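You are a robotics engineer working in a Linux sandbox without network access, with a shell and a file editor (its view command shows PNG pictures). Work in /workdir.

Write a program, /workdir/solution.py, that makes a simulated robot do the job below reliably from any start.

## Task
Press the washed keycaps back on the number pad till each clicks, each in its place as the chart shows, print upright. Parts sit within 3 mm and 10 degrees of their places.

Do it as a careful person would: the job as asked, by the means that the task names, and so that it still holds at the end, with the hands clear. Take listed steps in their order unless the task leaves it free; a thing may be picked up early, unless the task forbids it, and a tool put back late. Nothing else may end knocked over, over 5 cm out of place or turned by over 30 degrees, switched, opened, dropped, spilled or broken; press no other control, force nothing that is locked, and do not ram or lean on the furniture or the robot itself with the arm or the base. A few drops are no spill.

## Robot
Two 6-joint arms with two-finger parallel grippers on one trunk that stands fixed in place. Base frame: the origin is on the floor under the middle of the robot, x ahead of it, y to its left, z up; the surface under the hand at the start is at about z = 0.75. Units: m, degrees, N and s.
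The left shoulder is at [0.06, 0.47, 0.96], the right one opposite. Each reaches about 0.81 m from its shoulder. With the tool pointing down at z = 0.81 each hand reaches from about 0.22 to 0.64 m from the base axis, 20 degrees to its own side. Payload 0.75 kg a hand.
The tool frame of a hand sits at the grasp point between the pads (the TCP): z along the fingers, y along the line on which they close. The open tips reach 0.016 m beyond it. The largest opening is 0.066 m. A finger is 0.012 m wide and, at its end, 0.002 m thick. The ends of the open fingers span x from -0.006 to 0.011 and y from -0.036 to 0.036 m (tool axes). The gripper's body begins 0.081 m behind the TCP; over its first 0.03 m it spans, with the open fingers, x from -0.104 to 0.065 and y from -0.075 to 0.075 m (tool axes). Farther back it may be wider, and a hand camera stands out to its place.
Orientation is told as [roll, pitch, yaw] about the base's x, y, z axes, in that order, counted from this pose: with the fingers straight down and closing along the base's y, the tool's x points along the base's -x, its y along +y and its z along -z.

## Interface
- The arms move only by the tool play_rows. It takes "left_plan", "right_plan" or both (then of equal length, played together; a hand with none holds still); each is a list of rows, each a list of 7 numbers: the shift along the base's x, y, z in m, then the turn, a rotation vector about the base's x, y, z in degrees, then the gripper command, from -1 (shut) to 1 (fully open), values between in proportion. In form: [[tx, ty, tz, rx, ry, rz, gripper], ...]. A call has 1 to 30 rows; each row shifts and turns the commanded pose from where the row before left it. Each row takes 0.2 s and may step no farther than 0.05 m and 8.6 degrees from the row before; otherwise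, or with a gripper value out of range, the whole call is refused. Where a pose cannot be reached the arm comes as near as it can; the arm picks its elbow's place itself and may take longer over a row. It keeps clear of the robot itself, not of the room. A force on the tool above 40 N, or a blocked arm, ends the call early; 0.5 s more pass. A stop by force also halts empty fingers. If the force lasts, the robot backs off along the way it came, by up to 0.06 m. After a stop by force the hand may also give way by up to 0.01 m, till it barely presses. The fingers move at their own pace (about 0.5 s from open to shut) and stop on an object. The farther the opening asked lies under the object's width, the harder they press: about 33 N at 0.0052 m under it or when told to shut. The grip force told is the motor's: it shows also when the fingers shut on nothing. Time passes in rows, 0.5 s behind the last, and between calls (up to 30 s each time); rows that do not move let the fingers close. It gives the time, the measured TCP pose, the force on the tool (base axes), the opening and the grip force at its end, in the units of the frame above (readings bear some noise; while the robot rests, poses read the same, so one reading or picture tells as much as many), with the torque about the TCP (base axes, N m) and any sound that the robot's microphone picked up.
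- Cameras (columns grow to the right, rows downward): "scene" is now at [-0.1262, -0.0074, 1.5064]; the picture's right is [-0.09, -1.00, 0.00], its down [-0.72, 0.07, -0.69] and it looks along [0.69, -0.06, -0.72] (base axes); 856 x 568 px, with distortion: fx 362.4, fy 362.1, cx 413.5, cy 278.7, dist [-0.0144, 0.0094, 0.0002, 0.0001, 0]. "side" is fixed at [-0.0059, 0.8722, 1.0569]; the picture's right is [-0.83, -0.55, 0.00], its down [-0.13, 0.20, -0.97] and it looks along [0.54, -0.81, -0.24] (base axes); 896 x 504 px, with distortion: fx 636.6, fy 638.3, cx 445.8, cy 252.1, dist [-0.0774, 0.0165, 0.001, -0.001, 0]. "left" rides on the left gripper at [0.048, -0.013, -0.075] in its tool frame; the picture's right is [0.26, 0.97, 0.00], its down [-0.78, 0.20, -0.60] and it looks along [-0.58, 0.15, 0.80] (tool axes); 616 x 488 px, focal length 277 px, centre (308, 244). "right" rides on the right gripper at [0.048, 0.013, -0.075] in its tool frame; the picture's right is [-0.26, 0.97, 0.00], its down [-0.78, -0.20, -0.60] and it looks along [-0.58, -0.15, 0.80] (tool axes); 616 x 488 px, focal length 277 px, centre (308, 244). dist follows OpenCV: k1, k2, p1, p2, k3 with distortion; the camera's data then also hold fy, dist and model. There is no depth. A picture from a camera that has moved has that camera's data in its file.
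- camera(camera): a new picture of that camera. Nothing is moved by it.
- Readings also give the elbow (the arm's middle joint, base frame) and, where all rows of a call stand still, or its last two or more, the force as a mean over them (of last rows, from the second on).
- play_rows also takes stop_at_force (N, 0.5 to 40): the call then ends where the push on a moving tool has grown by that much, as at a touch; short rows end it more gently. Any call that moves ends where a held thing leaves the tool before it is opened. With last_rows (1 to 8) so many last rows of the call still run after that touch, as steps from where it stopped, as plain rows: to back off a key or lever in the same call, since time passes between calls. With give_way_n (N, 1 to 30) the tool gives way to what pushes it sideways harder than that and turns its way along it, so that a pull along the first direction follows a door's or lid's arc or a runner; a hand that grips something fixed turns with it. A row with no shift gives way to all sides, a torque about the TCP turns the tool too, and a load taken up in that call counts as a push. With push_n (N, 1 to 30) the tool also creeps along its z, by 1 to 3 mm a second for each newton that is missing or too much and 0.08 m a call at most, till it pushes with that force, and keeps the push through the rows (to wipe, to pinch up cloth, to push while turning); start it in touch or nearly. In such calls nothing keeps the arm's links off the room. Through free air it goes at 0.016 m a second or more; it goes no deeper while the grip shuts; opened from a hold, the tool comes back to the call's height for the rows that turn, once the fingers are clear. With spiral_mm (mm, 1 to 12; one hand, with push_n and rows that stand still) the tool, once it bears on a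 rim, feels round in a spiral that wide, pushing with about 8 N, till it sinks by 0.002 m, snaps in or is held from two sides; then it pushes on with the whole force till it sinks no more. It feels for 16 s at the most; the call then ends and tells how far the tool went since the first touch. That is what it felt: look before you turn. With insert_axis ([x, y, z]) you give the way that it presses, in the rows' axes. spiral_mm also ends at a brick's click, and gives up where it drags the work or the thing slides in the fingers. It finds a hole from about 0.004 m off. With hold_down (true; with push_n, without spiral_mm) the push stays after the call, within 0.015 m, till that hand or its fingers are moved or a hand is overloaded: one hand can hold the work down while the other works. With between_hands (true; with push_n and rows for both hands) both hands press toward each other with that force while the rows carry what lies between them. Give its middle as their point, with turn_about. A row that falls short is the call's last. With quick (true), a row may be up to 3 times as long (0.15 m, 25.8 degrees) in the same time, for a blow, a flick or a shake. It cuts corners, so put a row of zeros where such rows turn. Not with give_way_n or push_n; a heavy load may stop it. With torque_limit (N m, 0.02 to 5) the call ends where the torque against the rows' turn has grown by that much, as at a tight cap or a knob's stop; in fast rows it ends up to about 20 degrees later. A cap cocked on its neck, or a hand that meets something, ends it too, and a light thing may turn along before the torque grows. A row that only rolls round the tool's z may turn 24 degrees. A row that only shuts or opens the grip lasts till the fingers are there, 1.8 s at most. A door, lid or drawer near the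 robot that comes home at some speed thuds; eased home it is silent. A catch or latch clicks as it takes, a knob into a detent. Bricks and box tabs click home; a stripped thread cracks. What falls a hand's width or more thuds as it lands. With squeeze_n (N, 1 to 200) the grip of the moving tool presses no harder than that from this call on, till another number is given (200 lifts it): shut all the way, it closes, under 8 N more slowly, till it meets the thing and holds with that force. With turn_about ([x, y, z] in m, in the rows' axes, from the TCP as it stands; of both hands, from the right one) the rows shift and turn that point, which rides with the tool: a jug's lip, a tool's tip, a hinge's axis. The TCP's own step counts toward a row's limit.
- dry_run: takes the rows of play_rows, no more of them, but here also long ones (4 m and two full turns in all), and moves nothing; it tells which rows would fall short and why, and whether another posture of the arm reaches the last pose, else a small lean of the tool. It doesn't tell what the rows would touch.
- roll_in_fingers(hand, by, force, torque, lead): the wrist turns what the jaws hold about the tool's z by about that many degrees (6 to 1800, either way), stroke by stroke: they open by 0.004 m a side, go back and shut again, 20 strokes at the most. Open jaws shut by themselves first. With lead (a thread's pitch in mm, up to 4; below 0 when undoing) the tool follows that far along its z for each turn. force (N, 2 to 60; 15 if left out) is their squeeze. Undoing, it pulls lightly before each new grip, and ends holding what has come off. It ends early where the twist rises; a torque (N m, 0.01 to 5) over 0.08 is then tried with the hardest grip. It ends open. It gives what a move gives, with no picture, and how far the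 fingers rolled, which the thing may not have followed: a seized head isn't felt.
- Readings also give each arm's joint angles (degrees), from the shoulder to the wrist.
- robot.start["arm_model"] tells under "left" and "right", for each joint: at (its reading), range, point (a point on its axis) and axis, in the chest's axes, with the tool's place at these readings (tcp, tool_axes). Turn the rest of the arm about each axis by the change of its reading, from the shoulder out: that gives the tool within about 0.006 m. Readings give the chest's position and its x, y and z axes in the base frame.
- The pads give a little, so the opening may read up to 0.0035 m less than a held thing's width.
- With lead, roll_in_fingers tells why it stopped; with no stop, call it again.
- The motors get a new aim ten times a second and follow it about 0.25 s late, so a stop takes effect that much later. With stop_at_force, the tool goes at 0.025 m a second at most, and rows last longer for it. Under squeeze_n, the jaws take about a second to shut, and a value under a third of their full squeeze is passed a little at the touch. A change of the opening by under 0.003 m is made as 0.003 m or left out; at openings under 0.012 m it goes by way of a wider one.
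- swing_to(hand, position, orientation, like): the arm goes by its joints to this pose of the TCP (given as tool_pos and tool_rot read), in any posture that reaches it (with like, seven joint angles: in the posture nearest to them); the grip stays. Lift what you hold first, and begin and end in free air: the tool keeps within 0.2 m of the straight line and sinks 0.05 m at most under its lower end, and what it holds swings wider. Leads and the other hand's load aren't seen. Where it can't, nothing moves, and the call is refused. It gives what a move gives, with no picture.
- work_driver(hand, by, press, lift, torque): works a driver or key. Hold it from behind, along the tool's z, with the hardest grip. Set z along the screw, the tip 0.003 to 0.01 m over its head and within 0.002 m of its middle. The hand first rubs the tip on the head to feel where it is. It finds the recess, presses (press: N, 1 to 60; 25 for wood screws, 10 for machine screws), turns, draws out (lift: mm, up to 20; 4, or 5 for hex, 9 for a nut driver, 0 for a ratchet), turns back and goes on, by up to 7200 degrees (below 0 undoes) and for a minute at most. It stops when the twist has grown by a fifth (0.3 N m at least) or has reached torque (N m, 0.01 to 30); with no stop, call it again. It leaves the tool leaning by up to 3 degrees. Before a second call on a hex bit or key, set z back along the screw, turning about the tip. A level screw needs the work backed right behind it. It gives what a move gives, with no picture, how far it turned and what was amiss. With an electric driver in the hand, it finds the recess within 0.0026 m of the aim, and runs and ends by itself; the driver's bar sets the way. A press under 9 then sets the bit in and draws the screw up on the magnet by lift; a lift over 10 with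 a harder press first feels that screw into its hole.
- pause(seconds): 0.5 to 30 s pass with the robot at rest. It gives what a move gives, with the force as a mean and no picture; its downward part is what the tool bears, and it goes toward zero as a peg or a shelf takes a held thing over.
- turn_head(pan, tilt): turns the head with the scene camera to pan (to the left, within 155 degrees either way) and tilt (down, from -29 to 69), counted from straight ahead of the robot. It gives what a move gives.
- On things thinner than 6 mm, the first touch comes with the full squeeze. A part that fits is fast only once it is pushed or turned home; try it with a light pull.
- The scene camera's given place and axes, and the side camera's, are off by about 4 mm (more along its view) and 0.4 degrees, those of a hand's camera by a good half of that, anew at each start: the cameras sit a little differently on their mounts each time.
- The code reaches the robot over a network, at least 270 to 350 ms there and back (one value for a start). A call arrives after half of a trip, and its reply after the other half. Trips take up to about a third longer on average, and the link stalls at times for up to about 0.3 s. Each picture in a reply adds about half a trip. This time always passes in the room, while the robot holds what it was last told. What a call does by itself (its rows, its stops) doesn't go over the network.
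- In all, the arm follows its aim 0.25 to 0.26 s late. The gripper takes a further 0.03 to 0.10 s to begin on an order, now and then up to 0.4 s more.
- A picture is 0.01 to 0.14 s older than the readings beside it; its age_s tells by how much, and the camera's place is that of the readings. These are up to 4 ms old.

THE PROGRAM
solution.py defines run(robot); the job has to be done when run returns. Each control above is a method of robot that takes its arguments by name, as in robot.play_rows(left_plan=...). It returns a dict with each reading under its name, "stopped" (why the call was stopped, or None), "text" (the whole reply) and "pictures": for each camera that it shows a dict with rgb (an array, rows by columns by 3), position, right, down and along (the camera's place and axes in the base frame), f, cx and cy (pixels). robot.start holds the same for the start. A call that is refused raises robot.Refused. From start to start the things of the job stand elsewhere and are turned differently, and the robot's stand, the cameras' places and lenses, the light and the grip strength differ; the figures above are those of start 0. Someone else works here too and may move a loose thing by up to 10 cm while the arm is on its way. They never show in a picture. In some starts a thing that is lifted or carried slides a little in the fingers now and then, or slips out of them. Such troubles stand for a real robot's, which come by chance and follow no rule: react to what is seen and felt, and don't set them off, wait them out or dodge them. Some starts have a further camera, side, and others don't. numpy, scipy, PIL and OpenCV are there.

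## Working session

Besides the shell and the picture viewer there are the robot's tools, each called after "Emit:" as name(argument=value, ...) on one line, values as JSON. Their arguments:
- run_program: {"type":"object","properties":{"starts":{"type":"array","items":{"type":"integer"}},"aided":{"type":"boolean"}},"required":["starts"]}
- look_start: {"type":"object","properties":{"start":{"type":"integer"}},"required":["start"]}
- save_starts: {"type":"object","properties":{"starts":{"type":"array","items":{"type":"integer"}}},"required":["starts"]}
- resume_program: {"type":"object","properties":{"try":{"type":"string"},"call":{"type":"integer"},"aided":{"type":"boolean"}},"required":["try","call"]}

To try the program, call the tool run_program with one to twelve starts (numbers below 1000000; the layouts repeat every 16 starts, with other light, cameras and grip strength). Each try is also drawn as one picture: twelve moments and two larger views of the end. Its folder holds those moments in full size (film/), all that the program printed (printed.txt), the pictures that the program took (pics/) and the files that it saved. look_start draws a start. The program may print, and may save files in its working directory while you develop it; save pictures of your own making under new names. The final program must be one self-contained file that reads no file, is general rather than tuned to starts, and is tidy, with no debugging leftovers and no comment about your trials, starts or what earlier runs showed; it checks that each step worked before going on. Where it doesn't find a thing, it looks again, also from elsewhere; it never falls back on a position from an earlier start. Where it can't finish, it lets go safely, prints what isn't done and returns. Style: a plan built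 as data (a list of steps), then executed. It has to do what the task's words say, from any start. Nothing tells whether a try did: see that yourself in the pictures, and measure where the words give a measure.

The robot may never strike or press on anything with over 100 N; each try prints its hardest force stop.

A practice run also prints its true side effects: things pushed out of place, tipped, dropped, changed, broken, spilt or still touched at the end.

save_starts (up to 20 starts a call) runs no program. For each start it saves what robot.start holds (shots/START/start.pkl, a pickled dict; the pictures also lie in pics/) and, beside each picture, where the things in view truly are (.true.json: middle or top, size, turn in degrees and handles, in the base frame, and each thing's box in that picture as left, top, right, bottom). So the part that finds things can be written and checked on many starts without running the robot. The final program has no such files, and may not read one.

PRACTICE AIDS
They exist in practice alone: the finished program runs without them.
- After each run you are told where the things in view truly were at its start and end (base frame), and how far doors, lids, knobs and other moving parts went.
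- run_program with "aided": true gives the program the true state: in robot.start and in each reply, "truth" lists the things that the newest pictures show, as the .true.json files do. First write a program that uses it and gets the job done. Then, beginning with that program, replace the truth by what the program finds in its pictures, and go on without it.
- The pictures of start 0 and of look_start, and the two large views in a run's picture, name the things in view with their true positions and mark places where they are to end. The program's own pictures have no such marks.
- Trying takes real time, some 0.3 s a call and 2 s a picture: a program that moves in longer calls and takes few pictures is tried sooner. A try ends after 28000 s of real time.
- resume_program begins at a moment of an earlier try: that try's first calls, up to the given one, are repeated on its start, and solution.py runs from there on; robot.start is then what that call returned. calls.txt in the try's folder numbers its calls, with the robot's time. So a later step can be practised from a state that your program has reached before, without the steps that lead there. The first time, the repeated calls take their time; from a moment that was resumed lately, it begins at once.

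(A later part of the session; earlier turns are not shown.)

```bash
cd /workdir && awk 'length < 400' solution.py | sed -n 1,620p
```

```text
"""Press the washed keycaps back on the number pad.

The hand cameras read each cap's print and find the pad by its switches. A cap is picked up, set down
and taken anew if the other arm or another grip is needed, lined up over its stem by eye, and pressed
until its click is heard. PLAN, at the end, lists the steps. Lengths are in mm.
"""
import base64
import collections
import copy
import itertools
import zlib

import cv2
import numpy as np
from numpy.linalg import inv, norm
from scipy.ndimage import gaussian_filter
from scipy.spatial.transform import Rotation

# ---------------------------------------------------------------- poses (4 x 4 matrices, mm)

def turn(axis, angle):
    """Turn about a coordinate axis by an angle, or an array of angles, in radians."""
    angle = np.asarray(angle, float)
    pose = np.zeros(angle.shape + (4, 4))
    i, j = (axis + 1) % 3, (axis + 2) % 3
    pose[..., axis, axis] = pose[..., 3, 3] = 1
    pose[..., i, i] = pose[..., j, j] = np.cos(angle)
    pose[..., j, i] = np.sin(angle)
    pose[..., i, j] = -np.sin(angle)
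    return pose


def roll(degrees):
    return turn(0, np.radians(degrees))


def pitch(degrees):
    return turn(1, np.radians(degrees))


def yaw(degrees):
    return turn(2, np.radians(degrees))


def shift(x, y, z):
    pose = np.eye(4)
    pose[:3, 3] = x, y, z
    return pose


def from_vector(vector):
    """Pose from a rotation vector in degrees followed by a shift."""
    pose = shift(*vector[3:])
    pose[:3, :3] = Rotation.from_rotvec(vector[:3], degrees=True).as_matrix()
    return pose


def to_vector(pose):
    return np.r_[Rotation.from_matrix(pose[:3, :3]).as_rotvec(degrees=True), pose[:3, 3]]


def carry(pose, points):
    return points @ pose[:3, :3].T + pose[:3, 3]


def heading(pose):
    return np.degrees(np.arctan2(pose[1, 0], pose[0, 0]))


def angle_between(a, b):
    return np.degrees(np.arccos(np.clip(np.sum(a * b, -1), -1, 1)))


def levelled(pose, z):
    return shift(*pose[:2, 3], z) @ yaw(heading(pose))


def box(xs, ys, zs):
    return np.array(list(itertools.product(xs, ys, zs)), float)


# ---------------------------------------------------------------- the pad and its caps

# The chart: column, row (from the lamp's end), width and height of each key, in keys.
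CHART = {
    'lock': (0, 0, 1, 1), 'slash': (1, 0, 1, 1), 'star': (2, 0, 1, 1), 'minus': (3, 0, 1, 1),
    'seven': (0, 1, 1, 1), 'eight': (1, 1, 1, 1), 'nine': (2, 1, 1, 1), 'plus': (3, 1.5, 1, 2),
    'four': (0, 2, 1, 1), 'five': (1, 2, 1, 1), 'six': (2, 2, 1, 1),
    'one': (0, 3, 1, 1), 'two': (1, 3, 1, 1), 'three': (2, 3, 1, 1), 'enter': (3, 3.5, 1, 2),
    'zero': (0.5, 4, 2, 1), 'dot': (2, 4, 1, 1),
}
GREY_CAPS = ('lock', 'slash', 'star', 'minus', 'plus')  # these have white print
KEY_PITCH = 19.05

# A cap's frame lies in the middle of its top, with y towards the top of the print. Its profile
# is half width, depth under the top and corner radius.
CAP_PROFILE = [(6.45, 0, 1.2), (7.24, 0.89, 1.7), (8.66, 6.56, 1.1), (9.02, 12.36, 1.1)]
CAP_HEIGHT = 12.36

# The pad's frame lies in the middle of the keys, with y towards the lamp. Heights in that frame:
PAD_FOOT, CASE_TOP, STEM_FOOT, STEM_TOP, SEATED_TOP = -21.8, -4.8, 0.9, 4.4, 13.18
CASE = box((-45.75, 45.75), (-55.3, 63.3), (-6.3, PAD_FOOT))
SWITCH = np.vstack([box((-half, half), (-half, half), (z,))
                    for half, z in ((7.5, CASE_TOP), (6, STEM_FOOT), (2, STEM_TOP))])


def place(key, z=SEATED_TOP):
    """Where a key belongs, in the pad's frame."""
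    column, row = CHART[key][:2]
    return shift((column - 1.5) * KEY_PITCH, (2 - row) * KEY_PITCH, z)


def stretch(key):
    """By how much a cap's half width and half height exceed those of a single key."""
    return (np.array(CHART[key][2:]) - 1) * KEY_PITCH / 2


def cap_shape(key):
    points = []
    for half, depth, radius in CAP_PROFILE:
        for quarter, side in enumerate([(1, 1), (-1, 1), (-1, -1), (1, -1)]):
            for angle in np.radians(90 * quarter + np.array([0, 30, 60, 90])):
                corner = side * (half - radius + stretch(key))
                points.append([*(corner + radius * np.array([np.cos(angle), np.sin(angle)])), -depth])
    return np.array(points)


SHAPES = {key: cap_shape(key) for key in CHART}


def colour_of(key):
    return 'grey' if key in GREY_CAPS else 'orange' if key == 'enter' else 'cream'


def relief(points, seated):
    """The height of the pad under points in its frame, with a little to spare; beside it, far down."""
    halves, depths, _ = np.transpose(CAP_PROFILE)
    on_case = np.all((points[..., :2] > CASE.min(0)[:2] - 1) & (points[..., :2] < CASE.max(0)[:2] + 1), -1)
    heights = np.where(on_case, CASE_TOP, 2 * PAD_FOOT)
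    for key in CHART:
        offsets = abs(points - place(key)[:3, 3])[..., :2]
        if key in seated:
            over = SEATED_TOP - np.interp(np.max(offsets - stretch(key), -1) - 0.5, halves, depths, right=np.inf)
        else:
            over = np.interp(offsets.max(-1), (4, 5, 8), (STEM_TOP, STEM_FOOT, STEM_FOOT), right=-np.inf)
        heights = np.maximum(heights, over)
    return heights


def resting(key, cap, z):
    """The same pose of a cap with its lowest point at a height."""
    return shift(0, 0, z - carry(cap, SHAPES[key])[:, 2].min()) @ cap


def is_upright(cap):
    return cap[2, 2] > 0.8


def lies(key):
    """The ways in which a cap can rest, around its middle, each with the turn after which it looks the same."""
    centred = shift(0, 0, CAP_HEIGHT / 2)
    if not stretch(key).any():
        return [(centred, 90), (pitch(180) @ centred, 90), (pitch(97) @ centred, 360)]
    return [(centred, 180), (pitch(180) @ centred, 180), (pitch(97) @ centred, 360), (roll(97) @ centred, 360)]


def middle_of(cap):
    return carry(cap, np.array([0, 0, -7]))


def stances(key, cap):
    """The poses that an upright cap in the same place might have. If the cap lies on its side or its back,
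    turning it about the y axis of such a pose rights it."""
    if is_upright(cap):
        return [cap]
    ways = [-cap[:3, 2]] if cap[2, 2] > -0.8 else [sign * cap[:3, axis] for axis in (0, 1) for sign in (1, -1)
                                                   if not stretch(key)[axis]]
    top = shift(*middle_of(cap)[:2], carry(cap, SHAPES[key])[:, 2].min() + CAP_HEIGHT + 1)
    return [top @ turn(2, np.arctan2(way[1], way[0])) for way in ways]

# The print of each cap, in the chart's order: 51 x 51 pixels of ink, 0 to 5, packed.
PACKED_LEGENDS = '''
c-rk<iI(H24z(8l|1UqI1%%@mDgDwjRb$RfbyDSPcDQI`+kR7m@d<JWBtq0rOgRiO+oQO14uZThOE#2;FljalLDVeeA2@!3endj(5F(On1Oi7nk3Rvme
~zDoQgS@rY=sdB%HJ&)D<17T3ckH?KbolhV+B7T$DelUxwMZ`Ud0mtvSn%69PMOJYl|6#+OIc#s+CXQ(joS4(06&kM#WkS>66}pRsuw?@z!6d#kay@t6
ncydmm{ddBH-9SYhXawMP_Ue+GTO_873&MO%!tgss^2RQryerPO7Y*YwfhAC7^ee?J~OUd~c*@?Vj6)hM)PqvNJ!N3kxWU}%%X#twkZ7m&#SKE}d;!|h
2=`X#$Va*qI_^DkDLgsvzN!mAa(uSR2snO@Q-=lBRZ*Fyzpr&!9dMd_L^lU|pt@l=2aqOXy%(AZ+#7mL&Gbrb=iZv?dYVtp+C6c91TzJ^m<Hg%zCuV`B
kPSvMVOGrsZK~NU#w-9m&42Z7rvGeAFDMWTQDHzHA7vHe;<$VL+b^1QIDNuU9ult+q9!%P_vQ+y%dh|K#N8RW``L*|C?ba^`YILRMYTF--k=+`yj}E}`
7yAsjjWzviGb({Vtd;?F09Vq{(mO#dlYP%pvp#?JeWz+BOtnn7T9bz0QhNc{o2%8mmI;;XK3H?QSZz+>mm3({+{EH|<l5lc>UD25;rgJbdM3rXbG7b5l
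&Q8x?99bXjy_@f3k_Usu9gc`*VX^`y8fgmJ?Tk5_;8n!{1vm{D(R8K6xYdXb}IuMJCjN0*4wcPbl5h`V;{sM6(K#62+3M=Jt1OENCk4DSy5%lg;f$KKN
1X6PDkvi5%|PDC>uZbGghvp{ZLlvOsqmiCdm_z96`7M61J;CL6&pr&Wk3Ku55K^g(DE|yCBTU+uH$J2MS7O;<8huAU-USmVC}hkDipJ#WCH`MM^s6OKr
K}Dvv92(v%qMNl$vxlb-aX|K{1?I^7-)m?E*VbjL45Bx-zY@BH$P{HX-_HBlLIOX3c~ju+`+4NrQ~lb-aXU%&15Z!5uoq-o1vKu{%BV=G>ZVUWYa3SY^
Hjy+rorbVK>vf69?f$|FK$}1`hNU^Mb6^T?;1-V!CiFGA<S--v2RnPE2v3Remp7*L|bpNa-Wt)Stj`t%w5URH@mNWST0@cY_9g%yv>$z+N16*(8c3>%L
#ediNrXb`sTU{s|@yyWi_~%22n{|0HFAWkRL=L5deapqR!-4g503QcvY`Oq41N}A%nt@?Epf?Pv1w4*D7sSS$#Jo>m*=Cw#O=RCtzYSZ)w#`E;pVmiyD
g@OS@K~%NHmTS99)gi_fK5h{x`1dP?P)djvu|POnvI|R9j(mLek=_^QvEIDVr~pN2!u6=I;H92wB6Cz1ilO|w*|+O8--gH{(412h9bU_vII$tTZQw!)K
oKto$<t!R#11aW8|Um#Kdy0YDCi?Q)-`?_)(55(H}w}RhbV8Hkm&r=@Jh5lBJ3u%UD|xL@}J(|B!~JI;-65#|zG@Lq%h&%4*0}Ww*Leu4vKpHOH7{%gj
{opZH#eU!P2JGo$}R5i<~&AgTJp^xh;SJOnw$h{J3GbnatrfUzEwlN=L}I2@64Gy^3A5vCV-iAlGA_Fm;Xa-kOJUIKXxaVI26#tg(xdyJH0B^Mzl36e>
HDRnxvqNCtQR5uo?6s!}))pS9xzH`q6QEm;TE*k_Xvoq}4CTvtU#V-J?1BK?*hClKL=5u8T{0<+&#t}=B3p7is^vPO;b+%R}w|!e)4TY&bmy^4ku5#`P
vIpxNQ42rHWHMfz%chy<^*1*^sby_oda-`X<ic?M?XB1%>_gp|w^}e*7i{#OK$i8#*cU=Bmpv0-OscNN)S%Q;w;V}w)LPFkySTnF@0c8y%0wV(K53Sdq
>g!c(YQ`yDm#yCbq|%aQwxNaNVRb=Ob~P9^}-xSB63bRPPSTrnjmD_OS9Sa=$c%})WB2#>GKPcAxhS{sQdCymubB2^h+I=INU~@(W|#C3&n_=geO9u0r
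8&;NEBS5h*bgv+BiD3J({db#9Su8(=Ah8(;R-!J$#T5P*Mi$ax~jz719J=Go(#+4G^I;u~jM*Og^6IP;-F>;XA}$!YLQ2FTV0b%?~Ds{Dm0eGm(vM=HF
{|7Llh0jex<_Umz`i^}7b@@kyHPJ)Pz@5X6yV#qNU5_KF*3cg4kt7Aqy;iSe(fxgO!p({+2&O^cP!yTn}fOe|}6x4Oqn#r-9c-zwy*emRl;CL1?08L;2
nb}GmsDVh#7S3ofjz!eACgUgJ3+m}|2Coh|Y_6}XZZKN#Y1!E?PA|q{!t%$E78;|LO0mEg;N5iu2GEyFv{6WD!gH-2BS}*dXCq3y&|8WurMZJaYmP92b
fo|UgCAUcy3(^iukc3ysB9(&UNSKVIvO37GpcEPiRR%%%x-^cg2gSVf!X72gnqGki6igS)i&cR18bH=sYnXCEvMYPB^5&Bm8a7uKj4Uh#0h%<g8Hm{fp
iE&Eso_FNfIK;GJ88~LtdqOY!jXyjMBW!7LaT-SAeG%!&foMw(3`47V18Ks5d=Rlo4$}<{H$#V-t10rb9#GoKz(<Jonr*X11i1~_M9PBP7k?y*+~)7`b
GB27Lx)cNWoP;L8d0r9!>u&vzx9>mP0ORA~<kEyz7F+x{$^B!>(QCMfF>0L~n;0jrT>Acu|)o^fhb5JOrj{8Stw5&{Vtq)v$s{ED5!SQaGAu)S}Z~4JS
}}y*8~#JM>Mak5A~~VfygnLS_M?i$zpElG`lZ8&%>>Qflq)isamSDGFQD@+7UnNNsxhK9g83>kF~yn~TvjXy;<g4ybDnf%${2OLV6)(sLtMWJ#<xpvkC
+F#M5}StPWzd*?3t|61H@B1JUg!Hil|2XYT~l!?UxI#<Sm!)4DTu8sxda;!sXzb}MG6eE>VT|8>fm^{l|)a9MS3)a$pIkNd-L^4@-rC9+=F#4o5Aa=V0
9iQoNN;dejb~iSL^8oLi#{vIIPkPcf&v7-69mJ9|iw7s)3-;OOxvZ$X1B@^IDFGRnNk6zVOUB%G6h~sqBcw9H!8MZd$FI9Oe-Lrl?-<$g@@IpXtx0O<)
2`@SY=)20h*g+$G%#Ux>wWV$$e47G06LKKeV#?tDT(qt5;0S<6C~5I^Ft|b@j0j|<~(!axiB~4Fsi9@GWh87lXT10)k2&(vvWVj#7wVBNXghsFKb`k60
%D@+HzDhBl!8$67h;6-?8Q<t$Q&wi$2Y-t%B;HE6yy@ds$s-HFDOqd`#@}+At$j(?Ar7+_-h>MLH_xj`E~fP_sjDmQwoAZ^99ibp_{T^bfB}KhPMh=nw
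P{B2%L)J3SmSN4f6AotM?rk@}ruFQQH@80t+gf<yO9zGyM(LQQR;CVMqc?*5w>>N0u`^tLncYEcjID@ccWue+DG+fpqjg$WqTGP$2`KwPYZs-5{09WoT
MF!z_d=taekX^3w1h<UxMh*4x1<~7x*Lhi~nBi0+0Tp(`D-wu)T?}hMR%Z0yQu)mkfUxIAkh7`KeoP>=dVn$<&=7!%xe6A-a7IpPoh#4PZk1qEuoWq*_
Xy0eK5f0u|6s}nHT?md#B`0}sw>J>Fg2*Bsh(r%`^F9}xI4Dy0P$s-qf5%@opA)nj>)O4p@D4(K_{vRvpyfB7b_r>&c<s&DwbP`Rs=`}{9H^Ci&yX!ue
Wq>BB?CznY_|*fy2Ce^vkY$Y&4tq`q1B!}h>kt2Zc&%H0EL*jx={GtyBcRDxjX-Sd18?ptL8Z^P{d%OL}@wHFrvy}uwRv-N+rsOq1fb!rg}_@lpy4|mc
m4(9%MwSe&P&}wI*%ep3166ta!2a)+@R+P}#XwmC#tqW9M3=J3C-h_{eaV&m(Hr>*>`hCCwvOqXHu5BewKBilT1dvf~TY!oqBBL{J*<<{9s7(W9x|)x_
E1K1?n#1(|F+*N_lEmQxT9ZA;Xv^Jt*&Czr_Qpf)I}cta-n-SDP>P{Ez5V>UC!Jp~*w86@t;^dyepup&IZsf%|Q669e!*bENatzRy;JizXg9Nf8`2-Ci
8dpBil_b?NXK)|k)h7&}7zjw|T|J%;ChxV}{VOIjT>%%Pzcn{GQGe>IDU{RvO<n01-bO{-`vx}kCLAu}J3@;Fk0}XvB=qhVubc72E4%PGa+UZi+L;vTe
qPoH^DNj!|Q@<4UKAh~|F+~*PeIBVWie{YDjs!WwCNqVDz<x26NeFP5Fa?vr3lYMlKE%2qC4F{B@)rXygGG}o-1>+GJB7$Gst`7<U?ui0DfRn6)nCT!A
4HB%&^efW12O@HaCUIduw|U3Zkda?VTzrZv*{f1hroh&QD*pZaFkC*;Ie2sobG))hq&2An){GWmXc=Z7la5Fna;cw*#%1QzJaMll!<dhoEUCKr%{ovO_
lICN-9Jc1+UUh<5@dd#A}IGV}27XV#OCLZ|V_sG^$RBs6!I#MqYCcTm!1Zme4TRV`p1@YVI6plGW*Lofdcz?KzKOvsvA?vqaFFV1oEZ;x}?x4Js7E=m-
(q;RO;@@h#qwMhDWsrQnjnbEqGh9ELz!*3|=Gx;(hqGta?o;Fb`LsNp5LMAcXf&n2PX6N(lMEp6kzSRCGmT@uyyg}mdv;US4YU<yC)TQk0ggi@jhiFYG
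JwXfNNBb}b5!gj0-YlJa5zM?G*OdVpOgHa*!H2AAV7%vE0uy1&B-re;Ohy4I-hd5{(H-rOU5AbJdiVgvBh7w-|7!{c7@(Ph%0jK9~A-W`;pF;_vXWNNX
Tq~fDC{WJj!2`L=l6=YYRa3@;Xnk7EfrHaB4H1uf$|;cj&IN?|!iRWToi7AH@AYRTdD4@f^rR>KRgzV`u-2nqP(h^F<$YPtKNH(<TFnRM17X&Ul$1i&?
iq>3`AL_P5AICCD0<Dgsm#}Tqym0S7G2+h%nubH)7=~?$mu$db)eqA56PGvs^9Jep;RvORX$J|mbse`k<KF-s`Dj(`_K4D$<<<nU`nZ>adLf2tx6C=1f
`9KsT*4tM9^g;a6c{ocmZMA;vbm)00Mc4m9C2~VWGd)3;9S)4K4D{>YjUpXgD11*XY4bKIT|r=6Q50gE&Dj6msDOWnw^su*=ErnjU6Izy9t914GU^Als
w_UqUQ^_Ko?42N1$-+?GgqALK@jGck-Ad;+jO=}Axer;l%C#US!x7rN&CMb-8P5ajgrN;8C^4yoh<bz8OV*&6;KX~rEtz7ll6t?s#*54?Ikzc+LR34CY
{ATONjhQfepdB=4Vx4H1RQN(97+(W2C$c_3`)w_nE+cYZE0$LZW)wkLHfmuo>AZQTRth^_R-JVk|GQ%-;2_dzrBuI6oN|U^eja=Th7!PHf8aDQOaBhbs
gyCo&s{iB)@;^51U|R
'''

# ---------------------------------------------------------------- measuring in pictures

FOCAL, CENTRE = 277.3, np.array([307.5, 243.5])
SCALE = 4  # pixels per mm of patterns


class View:
    """A picture of a hand camera, its pose, the table's colour in it, and the pixels that nothing hides."""

    def __init__(self, rgb, pose, white):
        self.rgb, self.white = rgb.astype(np.float32), white
        self.grey = self.rgb @ np.float32([0.5, 0.3, 0.2])
        self.red = self.rgb[..., 0] - self.rgb[..., 1:].mean(2)
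        # Shadows blur a cap's outline in brightness, but hardly in hue.
        self.hues = self.rgb @ np.float32([[0.3, 1.5, 1.8], [0.3, 1.5, -1.8], [0.3, -3, 0]])
        self.pose, self.to_camera = pose, inv(pose)
        self.free = np.pad(np.ones(np.subtract(self.grey.shape, 6), np.float32), 3)

    def project(self, pose, points):
        seen = carry(self.to_camera @ pose, points)
        return seen[..., :2] / np.maximum(seen[..., 2:], 5) * FOCAL + CENTRE

    def on_plane(self, pixels, z):
        rays = np.concatenate([(pixels - CENTRE) / FOCAL, np.ones_like(pixels[..., :1])], -1) @ self.pose[:3, :3].T
        return self.pose[:3, 3] + rays * (z - self.pose[2, 3]) / np.minimum(rays[..., 2:], -0.05)

    def sharpness(self, pose):
        """Pixels per mm at a pose."""
        return FOCAL / max((self.to_camera @ pose)[2, 3], 5)

    def without(self, solids, margin=2):
        """The same view with the outlines of convex solids (pose, points) hidden."""
        view = copy.copy(self)
        view.free = self.free.copy()
        for pose, points in solids:
            hull = cv2.convexHull(np.round(self.project(pose, points)).astype(np.int32))
            cv2.fillConvexPoly(view.free, hull, 0)
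            cv2.polylines(view.free, [hull], True, 0, 2 * margin)
        return view

    def shows(self, pixels):
        return sample(self.free, pixels, cv2.INTER_LINEAR) > 0.99


def sample(image, pixels, how=cv2.INTER_CUBIC):
    pixels = pixels.astype(np.float32)
    if pixels.ndim == 2:
        return sample(image, pixels[None], how)[0]
    return cv2.remap(image, pixels, None, how, borderMode=cv2.BORDER_REPLICATE)


def grid(half_x, half_y, scale=SCALE):
    """Points of a level patch, in the order of a picture's pixels."""
    nx, ny = round(half_x * scale), round(half_y * scale)
    x, y = np.meshgrid(np.arange(-nx, nx + 1) / scale, np.arange(ny, -ny - 1, -1) / scale)
    return np.stack([x, y, 0 * x], -1)


def blur(image, sigma):
    return cv2.GaussianBlur(image, (0, 0), sigma) if sigma > 0.2 else image


def correlate(image, pattern, mask, grain=2.0):
    """Normalised correlation of a masked pattern with every part of an image."""
    mask = mask.astype(np.float32)
    count = mask.sum()
    pattern = ((pattern - (pattern * mask).sum() / count) * mask).astype(np.float32)
    image = image - image.mean()
    match, total, squares = (cv2.matchTemplate(a, b, cv2.TM_CCORR)
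                             for a, b in [(image, pattern), (image, mask), (image * image, mask)])
    spread = np.maximum(squares - total ** 2 / count, 0) + grain ** 2 * count
    return match / np.sqrt(spread * (np.sum(pattern ** 2) + 1e-6))
< truncated lines 303-344 >
...ormal (sign 1: brighter outside) and its strength."""
    steps = np.arange(-reach - 1.5, reach + 1.6, 0.25)
    across = pixels[:, None] + steps[:, None] * normals[:, None]
    profiles = sum(sample(image, across + k * normals[:, None, ::-1] * [1, -1]) for k in (-1, 0, 1)) / 3
    slopes = 4 * gaussian_filter(profiles.reshape(len(pixels), len(steps), -1), (0, 2, 0), (0, 1, 0), mode='nearest')
    strength = sign * slopes.mean(2) if sign else norm(slopes, axis=2)
    rows = np.arange(len(pixels))
    best = (strength * np.exp(-0.5 * (steps / (1.5 * reach)) ** 2))[:, 5:-5].argmax(1) + 5
    for _ in range(3):
        before, here, after = (strength[rows, best + k] for k in (-1, 0, 1))
        best = np.clip(best + (after > here) - (before > here), 4, len(steps) - 5)
    before, here, after = (strength[rows, best + k] for k in (-1, 0, 1))
    offsets = steps[best] + 0.25 * np.clip((before - after) / (2 * (before - 2 * here + after) - 1e-9), -1, 1)
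    return offsets, here


def adjust(view, pose, clues, prior, spread):
    """The pose that best meets the clues and the prior. A clue (points, directions, pixels) says that
    the points show at the pixels as far as the directions go; these are scaled by 1 / error."""
    points, directions, pixels = (np.concatenate(part) for part in zip(*clues))
    weight = np.diag(1 / np.square(spread, dtype=float))
    for _ in range(4):
        relative = view.to_camera @ pose
        seen = carry(relative, points)
        depth = np.maximum(seen[:, 2:], 5)
        misses = np.sum((seen[:, :2] / depth * FOCAL + CENTRE - pixels) * directions, 1)
        pull = np.c_[directions, -np.sum(directions * seen[:, :2] / depth, 1)] * FOCAL / depth @ relative[:3, :3]
        slopes = np.c_[np.radians(np.cross(points, pull)), pull]
        trusted = slopes.T / (1 + (misses / 1.5) ** 2)
        step = np.linalg.solve(trusted @ slopes + weight, trusted @ misses + weight @ to_vector(inv(prior) @ pose))
        pose = pose @ from_vector(-step)
    return pose


def outline_clue(view, pose, shape, reach):
    """The edges found along a shape's outline, and the share of the outline that lies on one."""
    points, pixels, normals = outline(view, pose, shape)
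    if len(points) < 8:
        return (points, normals, pixels), 0.0
    offsets, strength = find_edges(view.hues, pixels, normals, reach)
    trust = np.clip(strength / 10, 0, 1) / max(0.3, reach / 6)
    clue = points, normals * trust[:, None], pixels + (offsets - 0.12)[:, None] * normals
    return clue, np.mean((abs(offsets) < 0.8) & (strength > 3))


# ---------------------------------------------------------------- finding caps

PRINT_HALF = 6.25
SHADE = 1.2 * SCALE  # shadows change more slowly than over this many pixels
INK = np.frombuffer(zlib.decompress(base64.b85decode(''.join(PACKED_LEGENDS.split()))), np.uint8)
LEGENDS = {key: ink.astype(np.float32) * (0.25 if key in GREY_CAPS else -0.16)
           for key, ink in zip(CHART, INK.reshape(-1, 51, 51))}


def print_middle(key):
    """The middle of the square that holds the print, which on long caps is at the left or top end."""
    return shift(*stretch(key) * [-1, 1], 0)


def legend(key, sharpness, scale=SCALE):
    """A cap's print as it looks in a picture with that many pixels per mm."""
    softer = 0.55 * np.sqrt(max(min(sharpness, scale) ** -2 - 3.0 ** -2, 0))
    return sample(blur(LEGENDS[key], softer * SCALE), 25 + grid(PRINT_HALF, PRINT_HALF, scale)[..., :2] * [SCALE, -SCALE])


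def evened(patch, seen):
    """The seen pixels of a patch, with the shadows taken out."""
    weights = seen.astype(np.float32)
    return (patch * blur(weights, SHADE) / (blur(patch * weights, SHADE) + 1e-6) - 1)[seen]


def legend_clue(view, key, pose):
    """What the print says about a cap's pose, and how well it matches there."""
    points = carry(print_middle(key), grid(PRINT_HALF, PRINT_HALF))
    pixels = view.project(pose, points)
    seen = view.shows(pixels) & (inset(view.project(pose, SHAPES[key]), pixels) > 1.5)
    pattern = legend(key, view.sharpness(pose))
    if abs(pattern[seen]).sum() < 0.4 * abs(pattern).sum():
        return (np.zeros((0, 3)), np.zeros((0, 2)), np.zeros((0, 2))), 0.0
    image, ink = evened(sample(view.grey, pixels), seen), evened(1 + pattern, seen)
    match = image @ ink / np.sqrt((image @ image + 1e-4 * len(image)) * (ink @ ink))
    contrast = abs(pattern).max()
    misses = (image / max(image @ ink / (ink @ ink), 0.2) - ink) / contrast
    steps = np.array([pixels[26, 25] - pixels[25, 25], pixels[25, 26] - pixels[25, 25]])
    slopes = np.stack(np.gradient(pattern / contrast / blur(1 + pattern, SHADE)), -1)[seen]
    steep = norm(slopes, axis=1) > 0.05
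    slopes = slopes[steep] @ np.linalg.pinv(steps).T
    targets = pixels[seen][steep] - slopes * (misses[steep] / (np.sum(slopes ** 2, 1) + 1e-9))[:, None]
    return (points[seen][steep], slopes / 0.25, targets), match


def fit_cap(view, key, pose, prior, spread):
    """Refine a cap's pose, at first without changing its height much. Gives the pose, the match of the
    print and that of the outline."""
    for reach in (4, 4, 3, 2, 1.5, 1.5):
        ink, match = legend_clue(view, key, pose)
        edges, share = outline_clue(view, pose, SHAPES[key], reach)
        pose = adjust(view, pose, [ink, edges], prior, np.minimum(spread, [90, 90, 90, 90, 90, 1 if reach > 3 else 90]))
    return pose, match, share


def scan(view, image, patterns, near, radius, scale, angles):
    """Search an image for square patterns, in the plane of a pose and within a radius of it.
    Gives for each pattern its distinct likely poses, the best first."""
    size = len(patterns[0])
    points = grid(radius + size / scale / 2, radius + size / scale / 2, scale)
    inner = np.s_[size // 2:-(size // 2), size // 2:-(size // 2)]
    within = norm(points[inner], axis=2) <= radius
    image = blur(image, 0.4 * view.sharpness(near) / scale)
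    hints = [[] for _ in patterns]
    for angle in angles:
        frame = near @ yaw(angle)
        pixels = view.project(frame, points)
        patch = sample(image, pixels, cv2.INTER_LINEAR)
        mean, squares, seen = (cv2.blur(a, (size, size))[inner]
                               for a in (patch, patch * patch, view.shows(pixels).astype(np.float32)))
        weight = within * (seen > 0.55) / np.sqrt(np.maximum(squares - mean ** 2, 0) + 16)
        for pattern, found in zip(patterns, hints):
            pattern = ((pattern - pattern.mean()) / (pattern.std() * pattern.size)).astype(np.float32)
            _, score, _, (j, i) = cv2.minMaxLoc(cv2.matchTemplate(patch, pattern, cv2.TM_CCORR) * weight)
            found.append((score, frame @ shift(*points[inner][i, j])))
    result = []
    for found in hints:
        result.append([])
        for score, pose in sorted(found, key=lambda hint: -hint[0])[:20]:
            if score > 0.35 and all(norm(to_vector(inv(other) @ pose) / [25, 25, 25, 6, 6, 6]) > 1 for _, other in result[-1]):
                result[-1].append((score, pose))
    return result


def legend_hints(view, keys, near, radius, swing=180):
    """Likely keys and their poses by the print alone, the best first."""
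    patterns = [legend(key, view.sharpness(near), 2) for key in keys]
    found = scan(view, view.grey, patterns, near, radius + 10, 2, np.arange(-swing, swing + 1, 10)[:36])
    hints = [(score, key, pose @ inv(print_middle(key)))
             for key, poses in zip(keys, found) for score, pose in poses[:6 if key in GREY_CAPS else 2]]
    return [(key, pose) for _, key, pose in sorted(hints, key=lambda hint: -hint[0])]


def near_height(view, pose, z):
    """The same pose, slid along the line of sight to within a few millimetres of a height.
    A cap's size in a picture tells its distance only roughly."""
    sight = (pose - view.pose)[:3, 3]
    return shift(*sight * (np.clip(pose[2, 3], z - 4, z + 4) - pose[2, 3]) / sight[2]) @ pose


def read_print(view, key, pose):
    """The print that best matches on a cap of this key's colour and shape: its match, key and quarter turn."""
    return max((fit_print(view, other, pose @ yaw(quarter), (0.1, 0.1, 1, 0.5, 0.5, 0.1), 3)[1], other, quarter)
               for other in CHART for quarter in range(0, 360, 90)
               if colour_of(other) == colour_of(key) and np.all(np.roll(stretch(other), quarter // 90) == stretch(key)))


def find_caps(view, keys, near, radius, swing=180, spread=(3, 3, 30, 30, 30, 10)):
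    """Poses of the face-up caps within a radius of a pose and turned from it by swing degrees at most."""
    fits = []
    for key, hint in legend_hints(view, keys, near, radius, swing):
        if any(quality > 1.2 and (key == other or norm((pose - hint)[:2, 3]) < 15) for quality, other, pose, _, _ in fits):
            continue
        pose, match, share = fit_cap(view, key, hint, hint, spread)
        if (match > 0.72 and share > 0.5 and angle_between(pose[:3, 2], near[:3, 2]) < 4 * spread[0]
                and abs(pose[2, 3] - near[2, 3]) < 18 and (match > 0.92 or read_print(view, key, pose)[1:] == (key, 0))):
            fits.append((match + 0.3 * share, key, near_height(view, pose, near[2, 3]), match, share))
    found = {}
    for _, key, pose, match, share in sorted(fits, key=lambda fit: -fit[0]):
        if key not in found and all(norm((other - pose)[:2, 3]) > 15 for other in found.values()):
            found[key] = pose
    return found


def fit_print(view, key, pose, spread, rounds=5):
    """Refine a cap's pose by its print alone. Gives the pose and the match."""
    prior = pose
    for _ in range(rounds):
        ink, match = legend_clue(view, key, pose)
        pose = adjust(view, pose, [ink], prior, spread)
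    return pose, match


# ---------------------------------------------------------------- finding caps that have tumbled

def likeness(view, key):
    """How much each pixel has a cap's colour, from 0 to 1. Shadows hardly change how warm a colour is."""
    logs = np.log(blur(view.rgb / view.white, 0.7) + 0.04)
    warmth, light = logs @ [0.5, 0.5, -1], logs.mean(2)
    tests = {'grey': [(-light - 0.4) / 0.25, (warmth + 0.23) / 0.12, (0.12 - warmth) / 0.05],
             'cream': [(warmth - 0.03) / 0.09, (0.5 - warmth) / 0.1], 'orange': [(warmth - 0.3) / 0.2]}
    return (np.clip(np.min(tests[colour_of(key)], 0), 0, 1) * view.free).astype(np.float32)


def blobs(view, key, point, radius):
    """Points of the table, within a radius of one, where something has a cap's colour and about its size."""
    points = grid(radius + 20, radius + 20, 0.5) + [*point, TABLE + 10]
    patch = sample(blur(likeness(view, key), 1), view.project(np.eye(4), points), cv2.INTER_LINEAR)
    standing_out = blur(patch, 2.5) - blur(patch, 9)
    peaks = (standing_out == cv2.dilate(standing_out, np.ones((9, 9)))) & (standing_out > 0.25)
    return sorted((peak for peak in points[peaks, :2] if norm(peak - point) < radius), key=lambda peak: norm(peak - point))


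def silhouette(view, colour, pose, shape, reach):
    """How well a shape's outline parts a colour from the others, and its level shift, within reach pixels,
    by which it does so best."""
    corners = view.project(pose, shape)
    spans = [np.arange(low - 8 - reach, high + 8 + reach) for low, high in zip(corners.min(0), corners.max(0))]
    pixels = np.stack(np.meshgrid(*spans), -1)
    depth = inset(corners, pixels[reach:-reach, reach:-reach])
    inner, outer = (np.maximum(np.tanh(side * depth), 0) * np.exp(-abs(depth) / 3) for side in (1, -1))
    weights = (inner / inner.sum() - outer / outer.sum()).astype(np.float32)
    _, score, _, best = cv2.minMaxLoc(cv2.matchTemplate(sample(colour, pixels, cv2.INTER_LINEAR), weights, cv2.TM_CCORR))
    middle = carry(pose, shape.mean(0))
    return score, shift(*view.on_plane(view.project(pose, shape.mean(0)) + best - reach, middle[2]) - middle)


def fit_lying(view, key, cap, spread):
    """Refine by its outline the pose of a cap that rests on a level face. Gives the pose and how well it fits."""
    prior = frame = shift(*middle_of(cap))
    lie = inv(frame) @ cap
    for reach in (4, 3, 3, 2, 1.5, 1.5):
        edges, share = outline_clue(view, frame, carry(lie, SHAPES[key]), reach)
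        frame = adjust(view, frame, [edges], prior, (1.5, 1.5, 15, spread, spread, 0.1 if reach > 2 else 1))
        frame = near_height(view, frame, prior[2, 3])
    return frame @ lie, share


def follow_lying(view, key, cap, reach):
    """The pose of a tumbled cap that shows within reach pixels of a known pose, or None."""
    score, moved = silhouette(view, likeness(view, key), cap, SHAPES[key], reach)
    cap, share = fit_lying(view, key, moved @ cap, reach / 6)
    return cap if score > 0.35 and share > 0.5 else None


def find_lying(view, key, point, floor):
    """The cap of this key's colour and shape at a point of a level floor, whichever face it rests on,
    as {key: pose}. If its print does not show, it is taken for this key."""
    colour, hints, fits = likeness(view, key), [], []
    for lie, period in lies(key):
        poses = [resting(key, shift(*point, 0) @ yaw(angle) @ lie, floor) for angle in range(0, period, 15)]
        scores, shifts = zip(*[silhouette(view, colour, pose, SHAPES[key], 20) for pose in poses])
        hints += [(scores[i] + is_upright(pose), shifts[i] @ pose) for i, pose in enumerate(poses)
                  if scores[i] >= max(scores[i - 1], scores[(i + 1) % len(poses)], 0.35)]
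    for _, hint in sorted(hints, key=lambda hint: -hint[0])[:7]:
        pose, share = fit_lying(view, key, hint, 6)
        if is_upright(pose):
            _, other, quarter = read_print(view, key, pose)
            pose, match, _ = fit_cap(view, other, pose @ yaw(quarter), pose @ yaw(quarter), (3, 3, 10, 5, 5, 5))
            if match > 0.72:
                return {other: near_height(view, pose, hint[2, 3])}
        elif share > 0.6:
            fits.append((silhouette(view, colour, pose, SHAPES[key], 1)[0] + 0.3 * share, pose))
    score, pose = max(fits, key=lambda fit: fit[0], default=(0, None))
    return {key: pose} if score > 0.78 else {}


# ---------------------------------------------------------------- finding the pad

STEM_HALF = 5.5


def stem(eye):
    """How red a bare switch looks from a point, in the plane of the foot of its cross."""
    x, y, _ = np.moveaxis(grid(STEM_HALF, STEM_HALF, 2 * SCALE), -1, 0)

    def cross(height):
        a, b = abs(x + height * eye[0] / eye[2]), abs(y + height * eye[1] / eye[2])
        return (np.maximum(a, b) < 2.05) & (np.minimum(a, b) < 0.6)

    look = np.clip((3.6 - abs(x)) * 8 + 0.5, 0, 1) * np.clip((2.8 - abs(y)) * 8 + 0.5, 0, 1)
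    look[np.any([cross(height) for height in np.linspace(0, STEM_TOP - STEM_FOOT, 10)], 0)] = 0.35
    look[cross(STEM_TOP - STEM_FOOT)] = 1
    return blur(look, 2.5)[::2, ::2]


def seated_solids(pad, seated):
    return [(pad @ place(key), SHAPES[key]) for key in seated]


def key_marks(view, pad, seated, reach):
```

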